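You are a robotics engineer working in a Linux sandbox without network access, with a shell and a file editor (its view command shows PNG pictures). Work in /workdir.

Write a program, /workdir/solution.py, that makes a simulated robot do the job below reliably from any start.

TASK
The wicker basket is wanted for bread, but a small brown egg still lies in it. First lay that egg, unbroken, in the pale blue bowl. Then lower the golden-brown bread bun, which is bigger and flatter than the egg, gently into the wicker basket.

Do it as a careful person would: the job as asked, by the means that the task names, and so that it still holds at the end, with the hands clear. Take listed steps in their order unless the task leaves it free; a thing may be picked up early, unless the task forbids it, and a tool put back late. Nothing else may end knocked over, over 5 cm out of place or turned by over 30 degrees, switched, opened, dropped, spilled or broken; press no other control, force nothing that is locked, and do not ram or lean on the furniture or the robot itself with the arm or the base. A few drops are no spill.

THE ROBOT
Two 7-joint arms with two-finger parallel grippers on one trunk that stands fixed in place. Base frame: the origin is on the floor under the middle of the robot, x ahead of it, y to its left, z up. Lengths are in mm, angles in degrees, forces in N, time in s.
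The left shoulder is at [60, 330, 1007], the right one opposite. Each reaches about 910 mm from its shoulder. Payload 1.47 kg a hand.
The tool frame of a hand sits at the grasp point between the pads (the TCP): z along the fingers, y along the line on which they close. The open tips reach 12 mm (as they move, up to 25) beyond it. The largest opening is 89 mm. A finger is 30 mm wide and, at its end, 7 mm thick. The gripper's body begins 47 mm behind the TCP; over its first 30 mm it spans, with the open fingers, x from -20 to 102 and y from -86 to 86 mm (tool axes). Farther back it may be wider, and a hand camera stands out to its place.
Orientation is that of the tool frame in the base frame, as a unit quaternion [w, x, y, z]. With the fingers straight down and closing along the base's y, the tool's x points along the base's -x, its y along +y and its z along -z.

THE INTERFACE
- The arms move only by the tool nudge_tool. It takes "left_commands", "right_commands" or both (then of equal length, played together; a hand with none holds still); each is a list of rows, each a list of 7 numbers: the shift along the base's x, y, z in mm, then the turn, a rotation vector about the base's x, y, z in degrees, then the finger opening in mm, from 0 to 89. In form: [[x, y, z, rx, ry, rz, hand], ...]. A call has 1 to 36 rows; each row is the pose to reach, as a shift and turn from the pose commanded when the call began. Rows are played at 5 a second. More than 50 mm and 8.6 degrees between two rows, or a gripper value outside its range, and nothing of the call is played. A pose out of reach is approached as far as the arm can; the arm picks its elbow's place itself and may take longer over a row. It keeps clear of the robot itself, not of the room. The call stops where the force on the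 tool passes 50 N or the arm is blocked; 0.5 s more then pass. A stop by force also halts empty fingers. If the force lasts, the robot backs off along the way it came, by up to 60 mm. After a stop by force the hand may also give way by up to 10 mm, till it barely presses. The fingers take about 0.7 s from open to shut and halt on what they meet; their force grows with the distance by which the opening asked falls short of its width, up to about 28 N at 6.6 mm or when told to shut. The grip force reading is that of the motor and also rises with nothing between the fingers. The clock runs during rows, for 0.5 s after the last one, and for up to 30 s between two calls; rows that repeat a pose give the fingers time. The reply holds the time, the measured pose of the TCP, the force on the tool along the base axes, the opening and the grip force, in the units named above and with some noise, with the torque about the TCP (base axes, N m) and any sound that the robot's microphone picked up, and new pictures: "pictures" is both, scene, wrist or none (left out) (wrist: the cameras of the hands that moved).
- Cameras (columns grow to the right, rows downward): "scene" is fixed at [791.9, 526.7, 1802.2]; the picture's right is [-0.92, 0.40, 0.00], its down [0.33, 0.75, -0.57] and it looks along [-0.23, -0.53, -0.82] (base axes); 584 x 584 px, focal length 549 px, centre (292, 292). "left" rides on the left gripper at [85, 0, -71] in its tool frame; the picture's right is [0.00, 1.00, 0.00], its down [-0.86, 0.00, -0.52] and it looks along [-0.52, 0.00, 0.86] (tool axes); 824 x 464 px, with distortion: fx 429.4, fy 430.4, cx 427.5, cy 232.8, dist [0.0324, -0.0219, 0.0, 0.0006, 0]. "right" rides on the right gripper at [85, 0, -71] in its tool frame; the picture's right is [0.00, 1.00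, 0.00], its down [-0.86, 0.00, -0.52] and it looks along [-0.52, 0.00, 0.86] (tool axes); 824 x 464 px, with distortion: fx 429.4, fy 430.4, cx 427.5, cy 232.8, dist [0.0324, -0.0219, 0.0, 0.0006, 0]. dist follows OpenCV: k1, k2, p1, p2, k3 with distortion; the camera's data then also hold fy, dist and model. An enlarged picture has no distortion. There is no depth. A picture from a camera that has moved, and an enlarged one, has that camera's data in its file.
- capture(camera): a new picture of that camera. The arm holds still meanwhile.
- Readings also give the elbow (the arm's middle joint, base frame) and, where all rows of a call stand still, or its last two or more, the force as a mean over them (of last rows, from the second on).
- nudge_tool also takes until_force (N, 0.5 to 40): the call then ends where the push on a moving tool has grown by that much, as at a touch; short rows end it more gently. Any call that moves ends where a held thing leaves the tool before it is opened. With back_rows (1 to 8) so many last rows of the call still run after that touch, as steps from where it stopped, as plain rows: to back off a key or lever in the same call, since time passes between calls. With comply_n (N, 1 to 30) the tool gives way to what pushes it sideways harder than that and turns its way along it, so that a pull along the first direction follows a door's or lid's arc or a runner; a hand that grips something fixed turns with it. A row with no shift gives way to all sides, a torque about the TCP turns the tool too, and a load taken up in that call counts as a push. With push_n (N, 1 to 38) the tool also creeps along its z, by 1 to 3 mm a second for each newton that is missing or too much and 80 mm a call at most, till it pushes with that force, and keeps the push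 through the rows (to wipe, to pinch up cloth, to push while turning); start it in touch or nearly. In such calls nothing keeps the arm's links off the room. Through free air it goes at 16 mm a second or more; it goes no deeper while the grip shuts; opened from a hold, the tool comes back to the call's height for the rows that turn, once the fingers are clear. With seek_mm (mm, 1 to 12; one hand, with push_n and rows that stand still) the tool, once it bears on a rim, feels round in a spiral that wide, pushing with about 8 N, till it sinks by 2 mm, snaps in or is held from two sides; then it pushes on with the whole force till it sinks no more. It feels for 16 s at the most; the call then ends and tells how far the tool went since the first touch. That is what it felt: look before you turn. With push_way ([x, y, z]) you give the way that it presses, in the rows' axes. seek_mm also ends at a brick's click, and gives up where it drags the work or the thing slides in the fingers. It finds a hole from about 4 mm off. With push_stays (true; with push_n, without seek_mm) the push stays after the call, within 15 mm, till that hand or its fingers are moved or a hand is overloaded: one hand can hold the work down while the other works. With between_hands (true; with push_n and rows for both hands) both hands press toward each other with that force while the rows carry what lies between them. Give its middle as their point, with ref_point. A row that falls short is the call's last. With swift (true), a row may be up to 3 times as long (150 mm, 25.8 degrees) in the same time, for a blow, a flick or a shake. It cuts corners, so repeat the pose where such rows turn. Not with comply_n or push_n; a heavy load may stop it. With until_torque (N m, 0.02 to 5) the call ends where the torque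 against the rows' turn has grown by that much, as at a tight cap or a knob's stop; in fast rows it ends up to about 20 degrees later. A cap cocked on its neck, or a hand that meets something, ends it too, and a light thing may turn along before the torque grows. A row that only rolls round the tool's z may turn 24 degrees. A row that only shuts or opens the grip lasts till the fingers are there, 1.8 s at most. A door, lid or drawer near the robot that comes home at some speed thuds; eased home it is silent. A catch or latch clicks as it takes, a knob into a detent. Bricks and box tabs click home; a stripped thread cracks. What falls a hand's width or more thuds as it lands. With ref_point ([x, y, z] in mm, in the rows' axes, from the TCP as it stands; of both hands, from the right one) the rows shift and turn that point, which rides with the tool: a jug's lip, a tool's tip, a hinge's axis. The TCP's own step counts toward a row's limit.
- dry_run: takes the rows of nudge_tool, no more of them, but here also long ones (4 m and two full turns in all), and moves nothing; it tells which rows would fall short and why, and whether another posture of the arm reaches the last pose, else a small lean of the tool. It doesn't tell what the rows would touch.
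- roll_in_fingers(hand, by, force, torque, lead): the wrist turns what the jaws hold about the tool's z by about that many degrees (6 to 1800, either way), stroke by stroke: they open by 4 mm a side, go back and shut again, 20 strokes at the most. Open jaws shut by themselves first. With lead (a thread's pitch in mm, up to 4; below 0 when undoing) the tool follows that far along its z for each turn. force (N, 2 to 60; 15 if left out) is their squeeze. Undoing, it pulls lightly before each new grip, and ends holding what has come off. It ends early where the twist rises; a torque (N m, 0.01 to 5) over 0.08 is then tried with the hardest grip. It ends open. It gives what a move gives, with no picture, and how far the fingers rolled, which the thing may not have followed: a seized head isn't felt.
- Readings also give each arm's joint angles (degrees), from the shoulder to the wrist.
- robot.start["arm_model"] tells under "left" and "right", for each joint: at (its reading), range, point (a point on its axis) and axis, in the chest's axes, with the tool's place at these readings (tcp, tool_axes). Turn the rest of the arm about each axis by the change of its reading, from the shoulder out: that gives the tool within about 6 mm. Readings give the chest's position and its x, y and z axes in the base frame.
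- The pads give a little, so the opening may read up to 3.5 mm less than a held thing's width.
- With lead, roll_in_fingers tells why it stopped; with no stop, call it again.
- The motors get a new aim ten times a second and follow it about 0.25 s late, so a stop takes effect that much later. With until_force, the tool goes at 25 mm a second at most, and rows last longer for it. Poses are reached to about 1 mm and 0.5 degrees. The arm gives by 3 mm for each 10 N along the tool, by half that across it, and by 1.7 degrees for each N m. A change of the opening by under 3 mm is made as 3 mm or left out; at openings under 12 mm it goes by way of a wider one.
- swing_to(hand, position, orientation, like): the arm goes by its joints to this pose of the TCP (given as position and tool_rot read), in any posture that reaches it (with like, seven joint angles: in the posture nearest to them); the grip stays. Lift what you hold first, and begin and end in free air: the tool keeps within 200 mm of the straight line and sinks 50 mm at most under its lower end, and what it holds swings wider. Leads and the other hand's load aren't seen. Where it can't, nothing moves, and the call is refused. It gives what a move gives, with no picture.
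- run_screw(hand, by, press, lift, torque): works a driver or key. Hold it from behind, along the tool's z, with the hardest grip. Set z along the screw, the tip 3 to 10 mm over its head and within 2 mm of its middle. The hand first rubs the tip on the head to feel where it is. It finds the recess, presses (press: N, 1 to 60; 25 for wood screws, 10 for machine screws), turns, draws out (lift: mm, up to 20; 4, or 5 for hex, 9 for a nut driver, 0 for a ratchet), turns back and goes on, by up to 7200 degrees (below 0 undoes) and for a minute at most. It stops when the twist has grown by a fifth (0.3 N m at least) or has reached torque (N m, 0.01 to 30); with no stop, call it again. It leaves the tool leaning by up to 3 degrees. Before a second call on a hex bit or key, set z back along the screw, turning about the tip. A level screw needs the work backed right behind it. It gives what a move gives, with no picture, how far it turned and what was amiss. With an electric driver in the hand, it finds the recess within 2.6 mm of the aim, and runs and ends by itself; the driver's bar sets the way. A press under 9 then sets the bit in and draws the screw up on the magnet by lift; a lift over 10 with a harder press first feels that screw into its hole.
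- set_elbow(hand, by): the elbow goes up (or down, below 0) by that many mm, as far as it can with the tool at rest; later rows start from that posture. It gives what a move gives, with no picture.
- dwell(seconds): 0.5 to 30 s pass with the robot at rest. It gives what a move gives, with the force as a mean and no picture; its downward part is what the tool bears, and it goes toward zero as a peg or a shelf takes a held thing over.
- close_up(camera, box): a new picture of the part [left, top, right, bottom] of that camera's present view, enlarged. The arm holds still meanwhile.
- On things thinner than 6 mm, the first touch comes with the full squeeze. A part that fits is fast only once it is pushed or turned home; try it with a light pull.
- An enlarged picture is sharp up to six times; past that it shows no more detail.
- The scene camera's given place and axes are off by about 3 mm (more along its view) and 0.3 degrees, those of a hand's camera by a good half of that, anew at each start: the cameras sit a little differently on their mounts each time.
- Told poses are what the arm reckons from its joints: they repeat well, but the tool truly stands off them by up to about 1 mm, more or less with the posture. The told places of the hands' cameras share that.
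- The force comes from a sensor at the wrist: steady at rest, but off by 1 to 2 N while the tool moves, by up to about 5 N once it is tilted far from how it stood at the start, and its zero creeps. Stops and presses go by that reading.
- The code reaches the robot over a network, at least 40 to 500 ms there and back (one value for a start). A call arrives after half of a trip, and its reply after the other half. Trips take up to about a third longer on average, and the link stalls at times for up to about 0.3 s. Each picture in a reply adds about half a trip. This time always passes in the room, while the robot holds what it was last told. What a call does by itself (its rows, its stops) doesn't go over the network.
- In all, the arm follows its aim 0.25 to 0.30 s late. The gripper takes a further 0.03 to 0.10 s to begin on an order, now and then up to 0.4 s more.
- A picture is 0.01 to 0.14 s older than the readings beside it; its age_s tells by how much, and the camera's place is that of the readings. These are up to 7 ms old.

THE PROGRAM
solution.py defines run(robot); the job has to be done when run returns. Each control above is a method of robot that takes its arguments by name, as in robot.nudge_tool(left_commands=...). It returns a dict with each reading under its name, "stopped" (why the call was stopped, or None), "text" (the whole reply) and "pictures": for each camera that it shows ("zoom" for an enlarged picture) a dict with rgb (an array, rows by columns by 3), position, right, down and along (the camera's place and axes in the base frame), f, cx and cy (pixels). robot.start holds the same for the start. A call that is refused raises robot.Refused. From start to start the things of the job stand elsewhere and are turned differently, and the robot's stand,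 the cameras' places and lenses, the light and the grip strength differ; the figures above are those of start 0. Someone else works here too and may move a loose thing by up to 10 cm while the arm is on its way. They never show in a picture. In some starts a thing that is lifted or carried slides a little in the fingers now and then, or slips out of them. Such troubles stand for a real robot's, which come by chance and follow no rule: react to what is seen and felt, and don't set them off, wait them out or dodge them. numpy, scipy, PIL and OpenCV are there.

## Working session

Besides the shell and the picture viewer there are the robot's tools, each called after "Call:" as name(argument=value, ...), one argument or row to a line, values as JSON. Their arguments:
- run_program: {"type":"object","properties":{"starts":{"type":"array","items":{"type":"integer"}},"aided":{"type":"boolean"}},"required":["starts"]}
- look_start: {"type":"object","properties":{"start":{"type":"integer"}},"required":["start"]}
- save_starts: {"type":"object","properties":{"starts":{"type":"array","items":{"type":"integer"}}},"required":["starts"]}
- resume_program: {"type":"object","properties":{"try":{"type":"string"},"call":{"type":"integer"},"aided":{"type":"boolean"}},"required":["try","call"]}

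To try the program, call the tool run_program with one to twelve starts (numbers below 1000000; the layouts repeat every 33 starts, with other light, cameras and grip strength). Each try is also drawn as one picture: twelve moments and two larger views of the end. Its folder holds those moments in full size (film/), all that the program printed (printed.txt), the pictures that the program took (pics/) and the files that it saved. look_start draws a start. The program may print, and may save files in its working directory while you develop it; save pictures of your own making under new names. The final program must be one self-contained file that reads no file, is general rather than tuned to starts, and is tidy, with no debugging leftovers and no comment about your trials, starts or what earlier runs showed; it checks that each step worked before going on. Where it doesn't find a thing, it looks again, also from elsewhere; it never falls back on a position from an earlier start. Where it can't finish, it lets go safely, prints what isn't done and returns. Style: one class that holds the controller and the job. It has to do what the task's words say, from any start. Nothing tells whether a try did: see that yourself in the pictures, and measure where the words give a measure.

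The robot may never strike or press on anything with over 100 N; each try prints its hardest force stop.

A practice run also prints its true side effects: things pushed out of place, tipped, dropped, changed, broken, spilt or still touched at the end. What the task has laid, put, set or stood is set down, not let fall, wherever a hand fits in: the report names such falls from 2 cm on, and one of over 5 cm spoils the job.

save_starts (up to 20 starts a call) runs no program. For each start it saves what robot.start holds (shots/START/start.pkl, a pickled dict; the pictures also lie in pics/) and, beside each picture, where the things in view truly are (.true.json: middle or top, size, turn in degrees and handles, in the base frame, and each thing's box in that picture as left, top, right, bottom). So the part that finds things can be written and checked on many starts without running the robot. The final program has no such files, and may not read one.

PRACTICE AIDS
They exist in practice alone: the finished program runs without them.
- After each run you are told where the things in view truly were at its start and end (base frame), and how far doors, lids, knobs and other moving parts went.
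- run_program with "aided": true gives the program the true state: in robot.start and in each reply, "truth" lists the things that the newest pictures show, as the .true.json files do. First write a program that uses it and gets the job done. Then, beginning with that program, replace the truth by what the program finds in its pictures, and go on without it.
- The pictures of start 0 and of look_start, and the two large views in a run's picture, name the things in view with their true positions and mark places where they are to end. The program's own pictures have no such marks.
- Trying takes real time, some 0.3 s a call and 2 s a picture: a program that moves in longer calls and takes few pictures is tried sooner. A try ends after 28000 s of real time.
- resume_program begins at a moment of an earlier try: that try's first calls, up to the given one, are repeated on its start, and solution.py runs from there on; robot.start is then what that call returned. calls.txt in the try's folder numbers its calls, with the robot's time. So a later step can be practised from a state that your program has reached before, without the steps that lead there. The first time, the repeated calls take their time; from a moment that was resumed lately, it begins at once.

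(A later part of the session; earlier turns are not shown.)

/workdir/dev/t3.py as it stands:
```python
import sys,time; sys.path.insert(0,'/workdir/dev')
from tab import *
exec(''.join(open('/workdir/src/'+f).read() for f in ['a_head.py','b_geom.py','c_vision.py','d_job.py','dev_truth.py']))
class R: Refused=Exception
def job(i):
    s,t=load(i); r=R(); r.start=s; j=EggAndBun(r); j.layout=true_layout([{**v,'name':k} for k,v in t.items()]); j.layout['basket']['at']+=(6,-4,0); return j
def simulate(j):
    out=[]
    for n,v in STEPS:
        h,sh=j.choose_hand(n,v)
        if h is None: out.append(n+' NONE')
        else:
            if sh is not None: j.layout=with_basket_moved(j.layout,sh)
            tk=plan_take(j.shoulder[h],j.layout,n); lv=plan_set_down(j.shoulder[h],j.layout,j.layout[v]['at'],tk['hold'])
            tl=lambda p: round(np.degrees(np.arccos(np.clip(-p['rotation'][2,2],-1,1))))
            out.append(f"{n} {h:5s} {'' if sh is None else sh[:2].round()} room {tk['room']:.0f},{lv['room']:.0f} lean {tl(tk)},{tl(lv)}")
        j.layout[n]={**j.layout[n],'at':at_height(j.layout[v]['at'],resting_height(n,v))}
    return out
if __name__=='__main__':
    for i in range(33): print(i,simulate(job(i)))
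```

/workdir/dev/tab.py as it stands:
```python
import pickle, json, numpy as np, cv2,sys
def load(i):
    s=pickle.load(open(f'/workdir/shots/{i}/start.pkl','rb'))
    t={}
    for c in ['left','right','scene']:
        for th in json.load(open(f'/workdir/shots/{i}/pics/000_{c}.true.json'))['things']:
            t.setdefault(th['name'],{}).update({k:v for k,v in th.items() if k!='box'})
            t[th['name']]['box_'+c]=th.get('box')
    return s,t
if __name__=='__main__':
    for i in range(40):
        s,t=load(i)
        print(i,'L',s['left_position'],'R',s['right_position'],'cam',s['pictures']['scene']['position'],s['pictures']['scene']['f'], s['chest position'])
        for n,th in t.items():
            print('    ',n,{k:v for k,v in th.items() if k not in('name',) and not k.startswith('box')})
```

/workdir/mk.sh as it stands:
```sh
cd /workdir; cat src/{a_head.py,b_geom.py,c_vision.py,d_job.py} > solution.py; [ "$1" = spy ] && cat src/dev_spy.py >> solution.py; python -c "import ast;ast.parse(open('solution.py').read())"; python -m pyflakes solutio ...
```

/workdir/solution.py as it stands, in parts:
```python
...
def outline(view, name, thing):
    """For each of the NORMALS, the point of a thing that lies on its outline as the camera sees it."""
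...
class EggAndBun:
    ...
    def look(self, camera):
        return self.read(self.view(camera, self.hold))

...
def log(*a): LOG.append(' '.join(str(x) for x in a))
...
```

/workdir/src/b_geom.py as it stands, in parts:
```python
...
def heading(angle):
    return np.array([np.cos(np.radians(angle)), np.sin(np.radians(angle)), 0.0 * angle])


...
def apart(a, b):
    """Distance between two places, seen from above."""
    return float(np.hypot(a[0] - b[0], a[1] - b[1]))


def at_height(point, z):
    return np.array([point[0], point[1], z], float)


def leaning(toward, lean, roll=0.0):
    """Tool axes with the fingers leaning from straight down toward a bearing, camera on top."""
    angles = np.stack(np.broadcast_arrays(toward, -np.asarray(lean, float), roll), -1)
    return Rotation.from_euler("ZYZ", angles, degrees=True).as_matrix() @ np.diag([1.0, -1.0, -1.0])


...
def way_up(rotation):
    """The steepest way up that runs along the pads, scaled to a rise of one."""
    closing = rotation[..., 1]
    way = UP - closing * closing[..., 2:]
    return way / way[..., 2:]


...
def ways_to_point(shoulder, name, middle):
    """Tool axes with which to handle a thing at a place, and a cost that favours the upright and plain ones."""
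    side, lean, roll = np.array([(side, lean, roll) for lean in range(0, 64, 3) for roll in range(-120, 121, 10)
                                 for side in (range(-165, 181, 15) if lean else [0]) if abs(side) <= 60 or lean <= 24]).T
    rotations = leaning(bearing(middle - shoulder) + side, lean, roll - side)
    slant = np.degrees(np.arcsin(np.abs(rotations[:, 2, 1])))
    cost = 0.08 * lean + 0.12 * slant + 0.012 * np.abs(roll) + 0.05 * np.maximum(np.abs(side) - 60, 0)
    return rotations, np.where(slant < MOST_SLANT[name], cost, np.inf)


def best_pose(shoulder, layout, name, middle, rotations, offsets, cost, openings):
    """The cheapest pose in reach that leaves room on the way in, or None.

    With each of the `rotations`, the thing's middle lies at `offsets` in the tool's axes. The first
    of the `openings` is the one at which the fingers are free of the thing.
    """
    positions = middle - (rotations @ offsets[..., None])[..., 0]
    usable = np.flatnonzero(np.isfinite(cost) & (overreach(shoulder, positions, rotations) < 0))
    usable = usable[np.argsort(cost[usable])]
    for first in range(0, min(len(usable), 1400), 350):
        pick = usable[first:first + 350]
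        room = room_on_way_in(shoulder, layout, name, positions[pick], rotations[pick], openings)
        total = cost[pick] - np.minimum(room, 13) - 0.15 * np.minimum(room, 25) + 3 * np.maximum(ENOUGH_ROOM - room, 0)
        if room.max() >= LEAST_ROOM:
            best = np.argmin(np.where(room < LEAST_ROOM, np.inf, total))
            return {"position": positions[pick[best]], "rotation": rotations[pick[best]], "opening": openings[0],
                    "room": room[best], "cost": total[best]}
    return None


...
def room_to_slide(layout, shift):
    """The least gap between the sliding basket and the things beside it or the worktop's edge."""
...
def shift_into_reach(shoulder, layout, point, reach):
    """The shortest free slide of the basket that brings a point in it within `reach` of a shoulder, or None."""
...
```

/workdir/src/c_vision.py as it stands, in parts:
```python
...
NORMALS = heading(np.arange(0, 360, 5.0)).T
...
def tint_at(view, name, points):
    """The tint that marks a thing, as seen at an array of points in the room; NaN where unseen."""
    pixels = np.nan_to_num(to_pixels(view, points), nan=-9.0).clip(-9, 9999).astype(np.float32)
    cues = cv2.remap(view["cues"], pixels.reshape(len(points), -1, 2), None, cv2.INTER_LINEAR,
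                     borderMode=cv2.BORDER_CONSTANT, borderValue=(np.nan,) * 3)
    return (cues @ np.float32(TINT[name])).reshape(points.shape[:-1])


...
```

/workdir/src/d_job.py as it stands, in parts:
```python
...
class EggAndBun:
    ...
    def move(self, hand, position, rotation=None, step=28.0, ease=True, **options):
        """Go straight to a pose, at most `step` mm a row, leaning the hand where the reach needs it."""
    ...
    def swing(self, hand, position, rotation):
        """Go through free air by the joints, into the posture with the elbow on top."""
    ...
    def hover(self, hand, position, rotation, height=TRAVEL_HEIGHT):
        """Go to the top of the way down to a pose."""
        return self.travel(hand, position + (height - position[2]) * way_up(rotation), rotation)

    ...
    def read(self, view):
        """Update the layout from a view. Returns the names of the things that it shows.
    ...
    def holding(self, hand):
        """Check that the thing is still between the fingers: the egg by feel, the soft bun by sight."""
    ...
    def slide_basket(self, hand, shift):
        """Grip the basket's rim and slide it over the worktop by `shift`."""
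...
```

```bash
cd /workdir; cp -r src dev/src_016; cat > src/a_head.py <<'EOF'
"""Lay the egg from the wicker basket in the blue bowl, then lower the bun into the basket.

Lengths are in mm and angles in degrees. A pose is a pair (position, rotation matrix) in the base
frame; a layout maps the name of each thing to a dict with its middle ("at") and its outline.
"""
from contextlib import suppress
from itertools import chain

import cv2
import numpy as np
from scipy import ndimage
from scipy.spatial.transform import Rotation, Slerp

HANDS = ("left", "right")
THINGS = ("basket", "bowl", "bun", "egg")
STEPS = (("egg", "bowl"), ("bun", "basket"))
UP = np.array([0.0, 0.0, 1.0])

# The worktop and the things on it. Vessels are given as a section (radius, height over the top).
WORKTOP, FRONT_EDGE = 910.0, 500.0
SEARCH_AREA = ((465, 1120), (-620, 520))        # the range of x and of y in which things may lie
SECTION = {
    "basket": [(0, 0), (88, 0), (105, 25), (120, 52), (122, 101), (104, 101), (104, 75), (102, 55),
               (91, 35), (82, 20), (76, 4), (0, 4)],
    "bowl": [(0, 0), (36, 0), (52, 17), (62, 49), (56, 49), (45, 22), (38, 10), (0, 10)],
}
FLOOR = {"basket": 4.0, "bowl": 10.0}
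RIM_RADIUS = {"basket": 113.0, "bowl": 59.0}
RIM_HEIGHT = {"basket": 101.0, "bowl": 49.0}
HALF_SIZE = {"egg": (28.5, 21.5, 21.5), "bun": (41.0, 39.5, 19.0)}

# How the hand treats the two loose things.
OPEN_TO_TAKE = {"egg": 58.0, "bun": 89.0}       # opening on the way in
GRIP_WIDTH = {"egg": 43.0, "bun": 68.0}         # opening at which the thing is held
SQUEEZE = {"egg": 3.5, "bun": 12.0}             # step by which the fingers close on it
OPEN_TO_LEAVE = {"egg": 10.0, "bun": 20.0}      # how far they open again to let go
MOST_SLANT = {"egg": 13.0, "bun": 6.0}          # how far off level the line between the pads may be
SAG = {"egg": 0.0, "bun": 5.0}                  # how far a thing sinks in the fingers once it is lifted
TIP_GAP = {"egg": 9.0, "bun": 4.0}              # how high the finger tips stay over a thing's support
ENOUGH_ROOM, LEAST_ROOM = 7.0, 2.0              # gap between the hand and its surroundings
TRAVEL_HEIGHT = WORKTOP + 160.0
MOVED = 12.0                                    # a larger shift between two sightings calls for a new plan

# The arm and the hand's camera.
WRIST_BACK, WRIST_ASIDE = 247.0, 76.0           # the wrist's place, from the TCP
ARM_LENGTH = 642.0                              # from the shoulder to the wrist, at the most
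EASY_REACH = 756.0                              # up to here the leaning hand clears the basket's rim
CAMERA_AT = np.array([85.0, 0.0, -71.0])
LINE_OF_SIGHT = np.array([-0.44, 0.0, 0.898])   # a little over the picture's middle, clear of the fingers
NEAR_VIEW, FAR_VIEW = 320.0, 450.0              # viewing distances, to measure and to search
VIEW_REACH = 1050.0                             # how far from its shoulder a hand's camera is of use
CLEAR_OF_TAP = -420.0                           # no view is taken from farther right
SWEEP = [(620, 120), (620, 360), (850, 360), (850, 120), (850, -120), (850, -360), (620, -360), (620, -120)]

# How the things look. A tint weighs log(red / green), log(green / blue) and the surface's grain so that
# a thing stands out from what may lie behind it by CONTRAST or more, and reaches LEAST_TINT itself.
TINT = {"basket": (1.0, 1.0, 0.0), "bowl": (-1.0, -1.0, -0.1), "bun": (-0.4, 1.0, -0.02), "egg": (1.0, -0.6, 0.0)}
CONTRAST = {"basket": 0.08, "bowl": 0.05, "bun": 0.07, "egg": 0.05}
LEAST_TINT = {"basket": -0.1, "bowl": -0.15, "bun": 0.08, "egg": 0.12}
# Radii just inside and outside each outline, the vessels' outer walls, and how far an edge strays from them.
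SEARCH_RING = {"basket": (112, 137), "bowl": (52, 72), "bun": (29, 54), "egg": (13, 40)}
PROFILE = {"basket": [(88, 2), (104, 25), (118, 52), (123, 88), (119, 98)], "bowl": [(36, 2), (50, 18), (62, 47)]}
ROUGHNESS = {"basket": 4.5, "bowl": 2.0, "bun": 2.2, "egg": 1.8}

EOF
bash mk.sh; awk 'length>116{print FILENAME":"FNR": "length": "$0}' src/[a-d]_*.py; grep -n '"room"' src/*.py dev/t3.py dev/mock.py; for n in $(grep -oE '^[A-Z_, ]+ =' solution.py | tr -d '=,'); do c=$(grep -cw $n solution.py); [ $c -lt 2 ] && echo unused $n; done; for n in $(grep -oE 'def [a-z_]+' solution.py | cut -c5-); do c=$(grep -cw $n solution.py); [ $c -lt 2 ] && echo unused $n; done; python -m pyflakes solution.py; python -m pycodestyle --version
```

```text
src/b_geom.py:130: 122:     return np.stack([np.interp(times, keys, axis) for axis in positions.T], -1), Slerp(keys, rotations)(times).as_matrix()
src/b_geom.py:190: 121:                                  for side in (range(-165, 181, 15) if lean else [0]) if abs(side) <= 60 or lean <= 24]).T
src/b_geom.py:209: 119:         total = cost[pick] - np.minimum(room, 13) - 0.15 * np.minimum(room, 25) + 3 * np.maximum(ENOUGH_ROOM - room, 0)
src/c_vision.py:146: 124:     inside, outside = tint_at(view, name, points[:, None] + bands[..., None] * NORMALS[:, None]).reshape(-1, 2, 3).mean(2).T
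src/c_vision.py:150: 125:     if matched.sum() < 10 or not all(low + footing < v < high - footing for v, (low, high) in zip(thing["at"], SEARCH_AREA)):
src/d_job.py:100: 118:         self.swing(hand, at_height(self.shoulder[hand] + 285 * heading(outward), WORKTOP + 310), leaning(outward, 10))
src/d_job.py:235: 118:             share = next((k for k in (1, 0.8, 0.6, 0.4) if room_to_slide(self.layout, -k * self.basket_moved) > 0), 0)
src/d_job.py:252: 126:                 shift = shift_into_reach(shoulder, self.layout, point, reach) if apart(point, shoulder) > reach + 10 else None
src/d_job.py:269: 119:         if not self.hover(hand, position, rotation, TRAVEL_HEIGHT + 60 * wide) or self.hold and not self.holding(hand):
src/d_job.py:272: 118:             if height and not self.move(hand, position + height * way_up(rotation), rotation, step=10, until_force=5):
src/b_geom.py:213:                    "room": room[best], "cost": total[best]}
unused __init__
python3.13: No module named pyflakes
python3.13: No module named pycodestyle
```

```bash
cd /workdir; cat dev/mock.py; cat dev/t4.py
```

```text
"""Kinematic stand-in for the robot, with true sightings, to exercise the job's logic offline."""
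import sys,os,copy,traceback,io,contextlib; sys.path.insert(0,'/workdir/dev')
from tab import load
import numpy as np
G={}
exec(''.join(open('/workdir/src/'+f).read() for f in ['a_head.py','b_geom.py','c_vision.py','d_job.py']),G)
globals().update({k:v for k,v in G.items() if not k.startswith('__') and k!='run'})
class Mock:
    class Refused(Exception): pass
    def __init__(s,i,seed,move=None,slip=None,blind=0):
        st,t=load(i); s.start=st; s.st={k:copy.deepcopy(v) for k,v in st.items() if k!='pictures'}; s.st['text']=''; s.rng=np.random.default_rng(seed)
        N={'wicker basket':'basket','blue bowl':'bowl','egg':'egg','bun':'bun'}
        s.T={N[k]:dict(at=np.array(v['centre'],float),turn=v.get('yaw',0)+90,half=HALF_SIZE.get(N[k],(0,0))[:2]) for k,v in t.items() if k in N}
        s.T['basket']['at']+=(6,-4,0); s.home=s.T['basket']['at'].copy()
        s.P={h:np.array(st[h+'_position']) for h in HANDS}; s.R={h:Rotation.from_quat(np.roll(st[h+'_tool_rot'],-1)).as_matrix() for h in HANDS}
        s.held=None; s.n=0; s.move=move; s.slip=slip; s.notes=[]; s.blind=blind
    def reply(s,stopped=None):
        for h in HANDS: s.st[h+'_position']=s.P[h].tolist(); s.st[h+'_tool_rot']=np.roll(Rotation.from_matrix(s.R[h]).as_quat(),1).tolist()
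        s.st['stopped']=stopped; s.n+=1; s.st['clock']=float(s.n)
        if s.n>1500: raise SystemError('endless')
        return copy.deepcopy(s.st)
    def settle(s,n):
        t=s.T[n]; v=vessel_around(s.T,t['at'])
        if v:
            d=(t['at']-s.T[v]['at'])*(1,1,0); lim={'bowl':8,'basket':58 if n=='egg' else 42}[v]
            if np.linalg.norm(d)>lim: t['at']=s.T[v]['at']+unit(d)*lim
        z=resting_height(n,v); fall=t['at'][2]-z; t['at']=at_height(t['at'],z); return fall
    def disturb(s,h):
        if not s.move: return
        n,dist=s.move
        if (s.held and s.held[1]==n) or np.linalg.norm(s.P[h]-s.T[n]['at'])>dist: return
        if n in SECTION and dist<200 and n=='bowl' and not s.held: return
        rad=dict(basket=125,bowl=63,bun=42,egg=29)
        for _ in range(300):
            d=s.rng.uniform(30,100)*heading(s.rng.uniform(0,360)); p=s.T[n]['at']+d
            if n=='egg':
                if apart(p,s.T['basket']['at'])<58: s.T[n]['at']=p; s.T[n]['turn']=s.rng.uniform(0,180); break
                continue
            inside=[m for m in HALF_SIZE if vessel_around(s.T,s.T[m]['at'])==n and not(s.held and s.held[1]==m)]
            if p[0]-rad[n]<495 or p[1]-rad[n]<-480 or p[1]+rad[n]>440: continue
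            if any(apart(p,t['at'])<rad[n]+rad[m]+10 for m,t in s.T.items() if m!=n and m not in inside and not(s.held and s.held[1]==m) and not(m in HALF_SIZE and vessel_around(s.T,t['at']))): continue
            for m in [n]+inside: s.T[m]['at']=s.T[m]['at']+d
            if n=='basket': s.home=s.home+d
            break
        s.notes.append(f'moved {n} to {s.T[n]["at"][:2].round()}'); s.move=None
    def swing_to(s,hand,position,orientation,like):
        assert not s.held,'swing with load'
        s.P[hand]=np.array(position); s.R[hand]=Rotation.from_quat(np.roll(orientation,-1)).as_matrix(); s.disturb(hand); return s.reply()
    def nudge_tool(s,left_commands=None,right_commands=None,until_force=None):
        h='left' if left_commands else 'right'; rows=np.array(left_commands or right_commands); assert len(rows)<=36 and np.isfinite(rows).all()
        full=np.vstack([np.zeros(6),rows[:,:6]]); assert np.linalg.norm(np.diff(full[:,:3],axis=0),axis=1).max()<=50
        r=Rotation.from_rotvec(full[:,3:],degrees=True)
        if np.degrees((r[1:]*r[:-1].inv()).magnitude()).max()>8.6: raise s.Refused('turn too large')
        P0,R0=s.P[h],s.R[h]
        for row in rows:
            P=P0+row[:3]; R=Rotation.from_rotvec(row[3:6],degrees=True).as_matrix()@R0; o=row[6]
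            if overreach(s.sh[h],P,R)>6: s.notes.append('short'); return s.reply()
            s.P[h],s.R[h]=P,R; w,f=o,0
            if s.held:
                _,n,off=s.held
                if n=='basket':
                    if o>30: s.held=None
                    else:
                        s.T=with_basket_moved(s.T,(P+off-s.T[n]['at'])*(1,1,0)); w,f=18,20
                else:
                    s.T[n]['turn']=bearing(R@s.axis); s.T[n]['at']=P+R@off; z=resting_height(n,vessel_around(s.T,s.T[n]['at']))
                    if o>dict(egg=s.ew+2,bun=80)[n]:
                        s.held=None; fall=s.settle(n)
                        if fall>8: s.notes.append(f'FALL {n} {fall:.0f}')
                    elif s.slip and s.slip[0]==n and s.T[n]['at'][2]>z+s.slip[1]:
                        s.held=None; s.slip=None; s.T[n]['at']=s.T[n]['at']+s.rng.uniform(0,40)*heading(s.rng.uniform(0,360)); s.T[n]['turn']=s.rng.uniform(0,180); s.settle(n); s.notes.append(f'slipped {n} {(s.T[n]["at"]-s.T["basket"]["at"])[:2].round()}')
                        s.st[h+'_grip_width']=o; s.st[h+'_finger_force']=0; return s.reply('left')
                    else:
                        if n=='egg': w,f=s.ew-.6,19
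                        if until_force and n=='egg' and s.T[n]['at'][2]<z-1: return s.reply('force')
            else:
                s.ew=float(width_across(s.T['egg'],R[:,1]))
                for n,lim in (('egg',s.ew-2),('bun',72)):
                    if lim-12<o<lim and np.linalg.norm(s.T[n]['at']-P)<32: s.axis=R.T@heading(s.T[n]['turn']); s.held=(h,n,R.T@(s.T[n]['at']-P)); w,f=(s.ew-.6,19) if n=='egg' else (o,1)
                if o<15 and abs(apart(P,s.T['basket']['at'])-113)<14 and P[2]<WORKTOP+105: s.held=(h,'basket',s.T['basket']['at']-P); w,f=18,20
            s.st[h+'_grip_width']=w; s.st[h+'_finger_force']=f
            g=gap_to_things(P+np.vstack([BODY,finger_points(w)])@R.T,{k:s.T[k] for k in SECTION},None).min()
            if g<-3 and not(s.held and s.held[1]=='basket') and w>30:
                s.notes.append(f'touch{"" if until_force else " UNGUARDED"}')
                if until_force: return s.reply('force')
        s.disturb(h)
        return s.reply()
    def capture(s,camera):
        if camera=='scene': p=s.start['pictures']['scene']; p={k:v for k,v in p.items() if k!='rgb'}; p['size']=(584,584)
        else:
            P,R=s.P[camera],s.R[camera]; p=dict(position=P+R@CAMERA_AT,right=R@[0,1,0],down=R@[-.855,0,-.518],along=R@[-.518,0,.855],f=430,cx=412,cy=232,size=(824,464))
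        return {'pictures':{camera:{**p,'mock':s}}}
def mv(p,cover=()): return dict(position=np.array(p['position']),axes=np.array([p[a] for a in('right','down','along')]),focal=np.array([p['f']]*2),centre=np.array([p['cx'],p['cy']]),size=p['size'],mock=p['mock'])
def ft(v,names,layout):
    m=v['mock']; out={}
    for n in names:
        px=to_pixels(v,outline(v,n,m.T[n])); share=((px>0)&(px<v['size'])).all(1).mean(); scene=v['size'][0]==584
        if m.rng.random()<m.blind: continue
        if share>(.3 if n in layout and apart(layout[n]['at'],m.T[n]['at'])<15 else .65):
            e=6.5 if scene else 3.5 if share>.6 else 7
            out[n]={**m.T[n],'at':m.T[n]['at']+np.r_[m.rng.normal(0,e/3,2),0],'error':e,'ground':0,'score':share}
    return out
G['make_view']=mv; G['likely_places']=lambda v,n,c: [v['mock'].T[n]['at']]; G['find_things']=ft; G['bun_in_fingers']=lambda v,*a: bool(v['mock'].held)
def trial(i,seed,**kw):
    m=Mock(i,seed,**kw); j=G['EggAndBun'](m); m.sh=j.shoulder; o=io.StringIO()
    try:
        with contextlib.redirect_stdout(o): j.run()
    except Exception: return False,' '.join(traceback.format_exc().split())[-250:]
    ok=all(vessel_around(m.T,m.T[n]['at'])==v for n,v in STEPS) and not m.held and not any('FALL' in x or 'UNG' in x for x in m.notes) and apart(m.home,m.T['basket']['at'])<45 and o.getvalue().count('Done')==2
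    return ok,f"calls {m.n} basket off {apart(m.home,m.T['basket']['at']):.0f} {list(dict.fromkeys(m.notes))} "+('' if ok else o.getvalue().replace('\n',' ')[:60])
if __name__=='__main__':
    mode=sys.argv[1]; a,b=(int(x) for x in sys.argv[2:4]); fails=0
    for k in range(a,b):
        rng=np.random.default_rng(k); kw={}
        if mode in THINGS: kw['move']=(mode,rng.choice([130,180,250,400]))
        if mode=='slip': kw['slip']=(rng.choice(['egg','bun']),rng.choice([5,20,60,115]))
        if mode=='blind': kw['blind']=.3
        ok,t=trial(k%33,k,**kw); fails+=not ok
        if not ok or len(sys.argv)>4: print(k,k%33,kw,ok,t,flush=True)
    print(mode,'fails',fails,'of',b-a)
# replay logged pictures through find_things with the truth as prior (jittered)
from ev import *
rng=np.random.default_rng(0)
D=dataset(shots=False); bad=0
for e in D:
    h=e['hand']; hold=h[3] if h else None
    v=make_view(e['picture'],hand_cover(*h) if h else ())
    T=e['all']; prior={n:{**t,'at':t['at']+np.r_[rng.normal(0,3,2),0]} for n,t in T.items()}
    names=[n for n in THINGS if not(hold and hold['name']==n)]
    f=find_things(v,names,prior)
    w=e['who']; want=None
    if 'approach>look' in w:
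        want=('bowl' if hold['name']=='egg' else 'basket') if hold else ('egg' if h[2]<70 else 'bun')
    if 'slide_basket>look' in w: want='basket'
    if e['camera']=='scene': want='all'
    for n in names:
        if n in f and apart(f[n]['at'],T[n]['at'])>(20 if h is None else 12): print('FAR',e['id'],w[-30:],n,round(apart(f[n]['at'],T[n]['at'])),{k:round(float(f[n][k]),2) for k in('score','match','error')})
        if want in(n,'all') and n not in f: print('MISS',e['id'],w[-30:],n)
        elif want==n and f[n]['score']<.25: print('weak',e['id'],w[-30:],n,{k:round(float(f[n][k]),2) for k in('score','match','error')})
```

```bash
cd /workdir; python - <<'EOF'
def sub(f,a,b):
    s=open(f).read(); assert s.count(a)==1,(f,a,s.count(a)); open(f,'w').write(s.replace(a,b))
g='src/b_geom.py'; v='src/c_vision.py'; j='src/d_job.py'
sub(g,'''    return np.stack([np.interp(times, keys, axis) for axis in positions.T], -1), Slerp(keys, rotations)(times).as_matrix()
''','''    positions = np.stack([np.interp(times, keys, axis) for axis in positions.T], -1)
    return positions, Slerp(keys, rotations)(times).as_matrix()
''')
sub(g,'''    side, lean, roll = np.array([(side, lean, roll) for lean in range(0, 64, 3) for roll in range(-120, 121, 10)
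                                 for side in (range(-165, 181, 15) if lean else [0]) if abs(side) <= 60 or lean <= 24]).T
''','''    side, lean, roll = np.array([(side, lean, roll) for lean in range(0, 64, 3) for roll in range(-120, 121, 10)
                                 for side in (range(-165, 181, 15) if lean else [0])
                                 if abs(side) <= 60 or lean <= 24]).T
''')
sub(g,'''        total = cost[pick] - np.minimum(room, 13) - 0.15 * np.minimum(room, 25) + 3 * np.maximum(ENOUGH_ROOM - room, 0)
''','''        comfort = np.minimum(room, 13) + 0.15 * np.minimum(room, 25) - 3 * np.maximum(ENOUGH_ROOM - room, 0)
        total = cost[pick] - comfort
''')
sub(g,'''            return {"position": positions[pick[best]], "rotation": rotations[pick[best]], "opening": openings[0],
                    "room": room[best], "cost": total[best]}
''','''            return {"position": positions[pick[best]], "rotation": rotations[pick[best]],
                    "opening": openings[0], "cost": total[best]}
''')
sub(v,'''    inside, outside = tint_at(view, name, points[:, None] + bands[..., None] * NORMALS[:, None]).reshape(-1, 2, 3).mean(2).T
''','''    tints = tint_at(view, name, points[:, None] + bands[..., None] * NORMALS[:, None])
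    inside, outside = tints.reshape(-1, 2, 3).mean(2).T
''')
sub(v,'''    if matched.sum() < 10 or not all(low + footing < v < high - footing for v, (low, high) in zip(thing["at"], SEARCH_AREA)):
''','''    on_worktop = all(low + footing < v < high - footing for v, (low, high) in zip(thing["at"], SEARCH_AREA))
    if matched.sum() < 10 or not on_worktop:
''')
sub(j,'''        self.swing(hand, at_height(self.shoulder[hand] + 285 * heading(outward), WORKTOP + 310), leaning(outward, 10))
''','''        beside = at_height(self.shoulder[hand] + 285 * heading(outward), WORKTOP + 310)
        self.swing(hand, beside, leaning(outward, 10))
''')
sub(j,'''            share = next((k for k in (1, 0.8, 0.6, 0.4) if room_to_slide(self.layout, -k * self.basket_moved) > 0), 0)
            if share:
                self.slide_basket(hand, -share * self.basket_moved)
''','''            for share in (1, 0.8, 0.6, 0.4):
                if room_to_slide(self.layout, -share * self.basket_moved) > 0:
                    self.slide_basket(hand, -share * self.basket_moved)
                    break
''')
sub(j,'''                shift = shift_into_reach(shoulder, self.layout, point, reach) if apart(point, shoulder) > reach + 10 else None
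''','''                too_far = apart(point, shoulder) > reach + 10
                shift = shift_into_reach(shoulder, self.layout, point, reach) if too_far else None
''')
sub(j,'''        if not self.hover(hand, position, rotation, TRAVEL_HEIGHT + 60 * wide) or self.hold and not self.holding(hand):
            return None
        for height in [None] if wide else [None, 45]:
            if height and not self.move(hand, position + height * way_up(rotation), rotation, step=10, until_force=5):
''','''        if not self.hover(hand, position, rotation, TRAVEL_HEIGHT + 60 * wide):
            return None
        if self.hold and not self.holding(hand):
            return None
        for height in [0] if wide else [0, 45]:
            above = position + height * way_up(rotation)
            if height and not self.move(hand, above, rotation, step=10, until_force=5):
''')
EOF
bash mk.sh spy; awk 'length>116{print FILENAME":"FNR": "length": "$0}' src/[a-d]_*.py; cd dev; time python mock.py none 0 33
```

```text
none fails 0 of 33
real	1m37.355s
user	1m28.119s
sys	0m7.647s
```

Call:
run_program(
  starts=[186,187,188,189,190,191,192,194,196,198,200,203],
)

```text
start 186: the program ran to its end; ended at 123 s after 58 calls; force stops 0; side effects: none; picture: runs/017_start186/film.png
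truly, at the start (base frame, mm): egg middle [740.0, -116.0, 935.0], turned -83.0 degrees; blue bowl middle [680.0, -384.0, 935.0], turned 180.0 degrees; bun middle [578.0, 57.0, 928.0]; wicker basket middle [750.0, -144.0, 960.0], turned 180.0 degrees
truly, at the end (base frame, mm): egg middle [671.0, -387.0, 941.0], turned -104.0 degrees; blue bowl middle [680.0, -384.0, 935.0], turned 180.0 degrees; bun middle [755.0, -145.0, 934.0]; wicker basket middle [750.0, -144.0, 960.0], turned 180.0 degrees
truly, parts that move: sink unit cupboard door turns from 0 (shut) to 94 (open) degrees: 0 at the start, 0 to 0 on the way, 0 at the end
Done: the egg lies in the bowl.
Done: the bun lies in the basket.

start 187: the program ran to its end; ended at 142 s after 60 calls; force stops 0; side effects: none; picture: runs/017_start187/film.png
truly, at the start (base frame, mm): egg middle [690.0, -12.0, 935.0], turned -83.0 degrees; blue bowl middle [641.0, -336.0, 935.0], turned 27.0 degrees; bun middle [807.0, 181.0, 928.0]; wicker basket middle [700.0, -40.0, 960.0], turned 180.0 degrees
truly, at the end (base frame, mm): egg middle [634.0, -340.0, 941.0], turned -111.0 degrees; blue bowl middle [641.0, -336.0, 935.0], turned 27.0 degrees; bun middle [703.0, -39.0, 934.0]; wicker basket middle [700.0, -40.0, 960.0], turned 180.0 degrees
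Done: the egg lies in the bowl.
Done: the bun lies in the basket.

start 188: the program ran to its end; ended at 130 s after 58 calls; force stops 0; side effects: none; picture: runs/017_start188/film.png
truly, at the start (base frame, mm): egg middle [690.0, -39.0, 935.0], turned -83.0 degrees; blue bowl middle [538.0, -368.0, 935.0], turned 129.0 degrees; bun middle [564.0, 172.0, 928.0]; wicker basket middle [700.0, -67.0, 960.0], turned 180.0 degrees
truly, at the end (base frame, mm): egg middle [534.0, -376.0, 941.0], turned -88.0 degrees; blue bowl middle [538.0, -368.0, 935.0], turned 129.0 degrees; bun middle [708.0, -69.0, 934.0]; wicker basket middle [700.0, -67.0, 960.0], turned 180.0 degrees
Done: the egg lies in the bowl.
Done: the bun lies in the basket.

start 189: the program ran to its end; ended at 126 s after 60 calls; force stops 0; side effects: none; picture: runs/017_start189/film.png
truly, at the start (base frame, mm): egg middle [635.0, 48.0, 935.0], turned -89.0 degrees; blue bowl middle [783.0, -228.0, 935.0], turned -161.0 degrees; bun middle [631.0, 273.0, 928.0]; wicker basket middle [644.0, 20.0, 960.0], turned 180.0 degrees
truly, at the end (base frame, mm): egg middle [787.0, -229.0, 941.0], turned -74.0 degrees; blue bowl middle [783.0, -228.0, 935.0], turned -161.0 degrees; bun middle [651.0, 14.0, 934.0]; wicker basket middle [644.0, 20.0, 960.0], turned 180.0 degrees
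Done: the egg lies in the bowl.
Done: the bun lies in the basket.

start 190: the program ran to its end; ended at 299 s after 136 calls; force stops 0; side effects: none; picture: runs/017_start190/film.png
truly, at the start (base frame, mm): egg middle [758.0, 48.0, 935.0], turned -83.0 degrees; blue bowl middle [679.0, -277.0, 935.0], turned -20.0 degrees; bun middle [674.0, 318.0, 928.0]; wicker basket middle [768.0, 20.0, 960.0], turned 180.0 degrees
truly, at the end (base frame, mm): egg middle [672.0, -283.0, 941.0], turned -86.0 degrees; blue bowl middle [679.0, -277.0, 935.0], turned -20.0 degrees; bun middle [681.0, -60.0, 1022.0]; wicker basket middle [772.0, 14.0, 960.0], turned 170.0 degrees
The bun is not in the hand any more.
Stopping: can't find the bun.
Done: the egg lies in the bowl.
Not done: the bun was not seen to lie in the basket.

start 191: the program ran to its end; ended at 128 s after 60 calls; force stops 0; side effects: none; picture: runs/017_start191/film.png
truly, at the start (base frame, mm): egg middle [642.0, -1.0, 935.0], turned -96.0 degrees; blue bowl middle [702.0, -364.0, 935.0], turned 5.0 degrees; bun middle [754.0, 176.0, 928.0]; wicker basket middle [650.0, -30.0, 960.0], turned 180.0 degrees
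truly, at the end (base frame, mm): egg middle [700.0, -368.0, 941.0], turned -89.0 degrees; blue bowl middle [702.0, -364.0, 935.0], turned 5.0 degrees; bun middle [654.0, -32.0, 934.0]; wicker basket middle [650.0, -30.0, 960.0], turned 180.0 degrees
truly, parts that move: sink unit cupboard door turns from 0 (shut) to 94 (open) degrees: 0 at the start, 0 to 0 on the way, 0 at the end
Done: the egg lies in the bowl.
Done: the bun lies in the basket.

start 192: the program ran to its end; ended at 130 s after 60 calls; force stops 0; side effects: none; picture: runs/017_start192/film.png
truly, at the start (base frame, mm): egg middle [690.0, -85.0, 935.0], turned -83.0 degrees; blue bowl middle [809.0, -364.0, 935.0], turned -92.0 degrees; bun middle [828.0, 115.0, 928.0]; wicker basket middle [700.0, -113.0, 960.0], turned 180.0 degrees
truly, at the end (base frame, mm): egg middle [808.0, -366.0, 941.0], turned -108.0 degrees; blue bowl middle [809.0, -364.0, 935.0], turned -92.0 degrees; bun middle [704.0, -117.0, 934.0]; wicker basket middle [700.0, -113.0, 960.0], turned 180.0 degrees
truly, parts that move: tap spout turns from 0 (shut) to 60 (open) degrees: 0 at the start, 0 to 0 on the way, 0 at the end
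Done: the egg lies in the bowl.
Done: the bun lies in the basket.

start 194: the program ran to its end; ended at 158 s after 61 calls; force stops 0; side effects: none; picture: runs/017_start194/film.png
truly, at the start (base frame, mm): egg middle [735.0, -2.0, 935.0], turned -83.0 degrees; blue bowl middle [634.0, -333.0, 935.0], turned 57.0 degrees; bun middle [681.0, 302.0, 928.0]; wicker basket middle [745.0, -30.0, 960.0], turned 180.0 degrees
truly, at the end (base frame, mm): egg middle [629.0, -338.0, 941.0], turned -84.0 degrees; blue bowl middle [634.0, -333.0, 935.0], turned 57.0 degrees; bun middle [754.0, -37.0, 934.0]; wicker basket middle [745.0, -30.0, 960.0], turned 180.0 degrees
Done: the egg lies in the bowl.
Done: the bun lies in the basket.

start 196: the program ran to its end; ended at 134 s after 66 calls; force stops 0; side effects: none; picture: runs/017_start196/film.png
truly, at the start (base frame, mm): egg middle [650.0, -61.0, 938.0], turned -90.0 degrees; blue bowl middle [687.0, -413.0, 935.0], turned -85.0 degrees; bun middle [665.0, 162.0, 928.0]; wicker basket middle [651.0, -80.0, 960.0], turned 180.0 degrees
truly, at the end (base frame, mm): egg middle [678.0, -406.0, 941.0], turned -103.0 degrees; blue bowl middle [687.0, -413.0, 935.0], turned -85.0 degrees; bun middle [658.0, -87.0, 934.0]; wicker basket middle [651.0, -80.0, 960.0], turned 180.0 degrees
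truly, parts that move: sink unit cupboard door turns from 0 (shut) to 94 (open) degrees: 0 at the start, 0 to 0 on the way, 0 at the end
Done: the egg lies in the bowl.
Done: the bun lies in the basket.

start 198: the program ran to its end; ended at 151 s after 60 calls; force stops 0; side effects: none; picture: runs/017_start198/film.png
truly, at the start (base frame, mm): egg middle [661.0, 46.0, 935.0], turned -86.0 degrees; blue bowl middle [706.0, -309.0, 935.0], turned 153.0 degrees; bun middle [788.0, 275.0, 928.0]; wicker basket middle [668.0, 20.0, 960.0], turned 180.0 degrees
truly, at the end (base frame, mm): egg middle [701.0, -313.0, 941.0], turned -86.0 degrees; blue bowl middle [706.0, -309.0, 935.0], turned 153.0 degrees; bun middle [670.0, 18.0, 934.0]; wicker basket middle [668.0, 20.0, 960.0], turned 180.0 degrees
Done: the egg lies in the bowl.
Done: the bun lies in the basket.

start 200: the program ran to its end; ended at 150 s after 67 calls; force stops 0; side effects: none; picture: runs/017_start200/film.png
truly, at the start (base frame, mm): egg middle [690.0, -90.0, 935.0], turned -83.0 degrees; blue bowl middle [541.0, -354.0, 935.0], turned 52.0 degrees; bun middle [817.0, 279.0, 928.0]; wicker basket middle [700.0, -118.0, 960.0], turned 180.0 degrees
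truly, at the end (base frame, mm): egg middle [538.0, -359.0, 941.0], turned -87.0 degrees; blue bowl middle [541.0, -354.0, 935.0], turned 52.0 degrees; bun middle [707.0, -121.0, 934.0]; wicker basket middle [700.0, -118.0, 960.0], turned 180.0 degrees
Done: the egg lies in the bowl.
Done: the bun lies in the basket.

start 203: the program ran to its end; ended at 127 s after 60 calls; force stops 0; side effects: none; picture: runs/017_start203/film.png
truly, at the start (base frame, mm): egg middle [635.0, 48.0, 935.0], turned -89.0 degrees; blue bowl middle [714.0, -316.0, 935.0], turned 142.0 degrees; bun middle [763.0, 235.0, 928.0]; wicker basket middle [644.0, 20.0, 960.0], turned 180.0 degrees
truly, at the end (base frame, mm): egg middle [712.0, -324.0, 941.0], turned -82.0 degrees; blue bowl middle [714.0, -316.0, 935.0], turned 142.0 degrees; bun middle [649.0, 15.0, 934.0]; wicker basket middle [644.0, 20.0, 960.0], turned 180.0 degrees
truly, parts that move: tap spout turns from 0 (shut) to 60 (open) degrees: 0 at the start, 0 to 0 on the way, 0 at the end
Done: the egg lies in the bowl.
Done: the bun lies in the basket.
```

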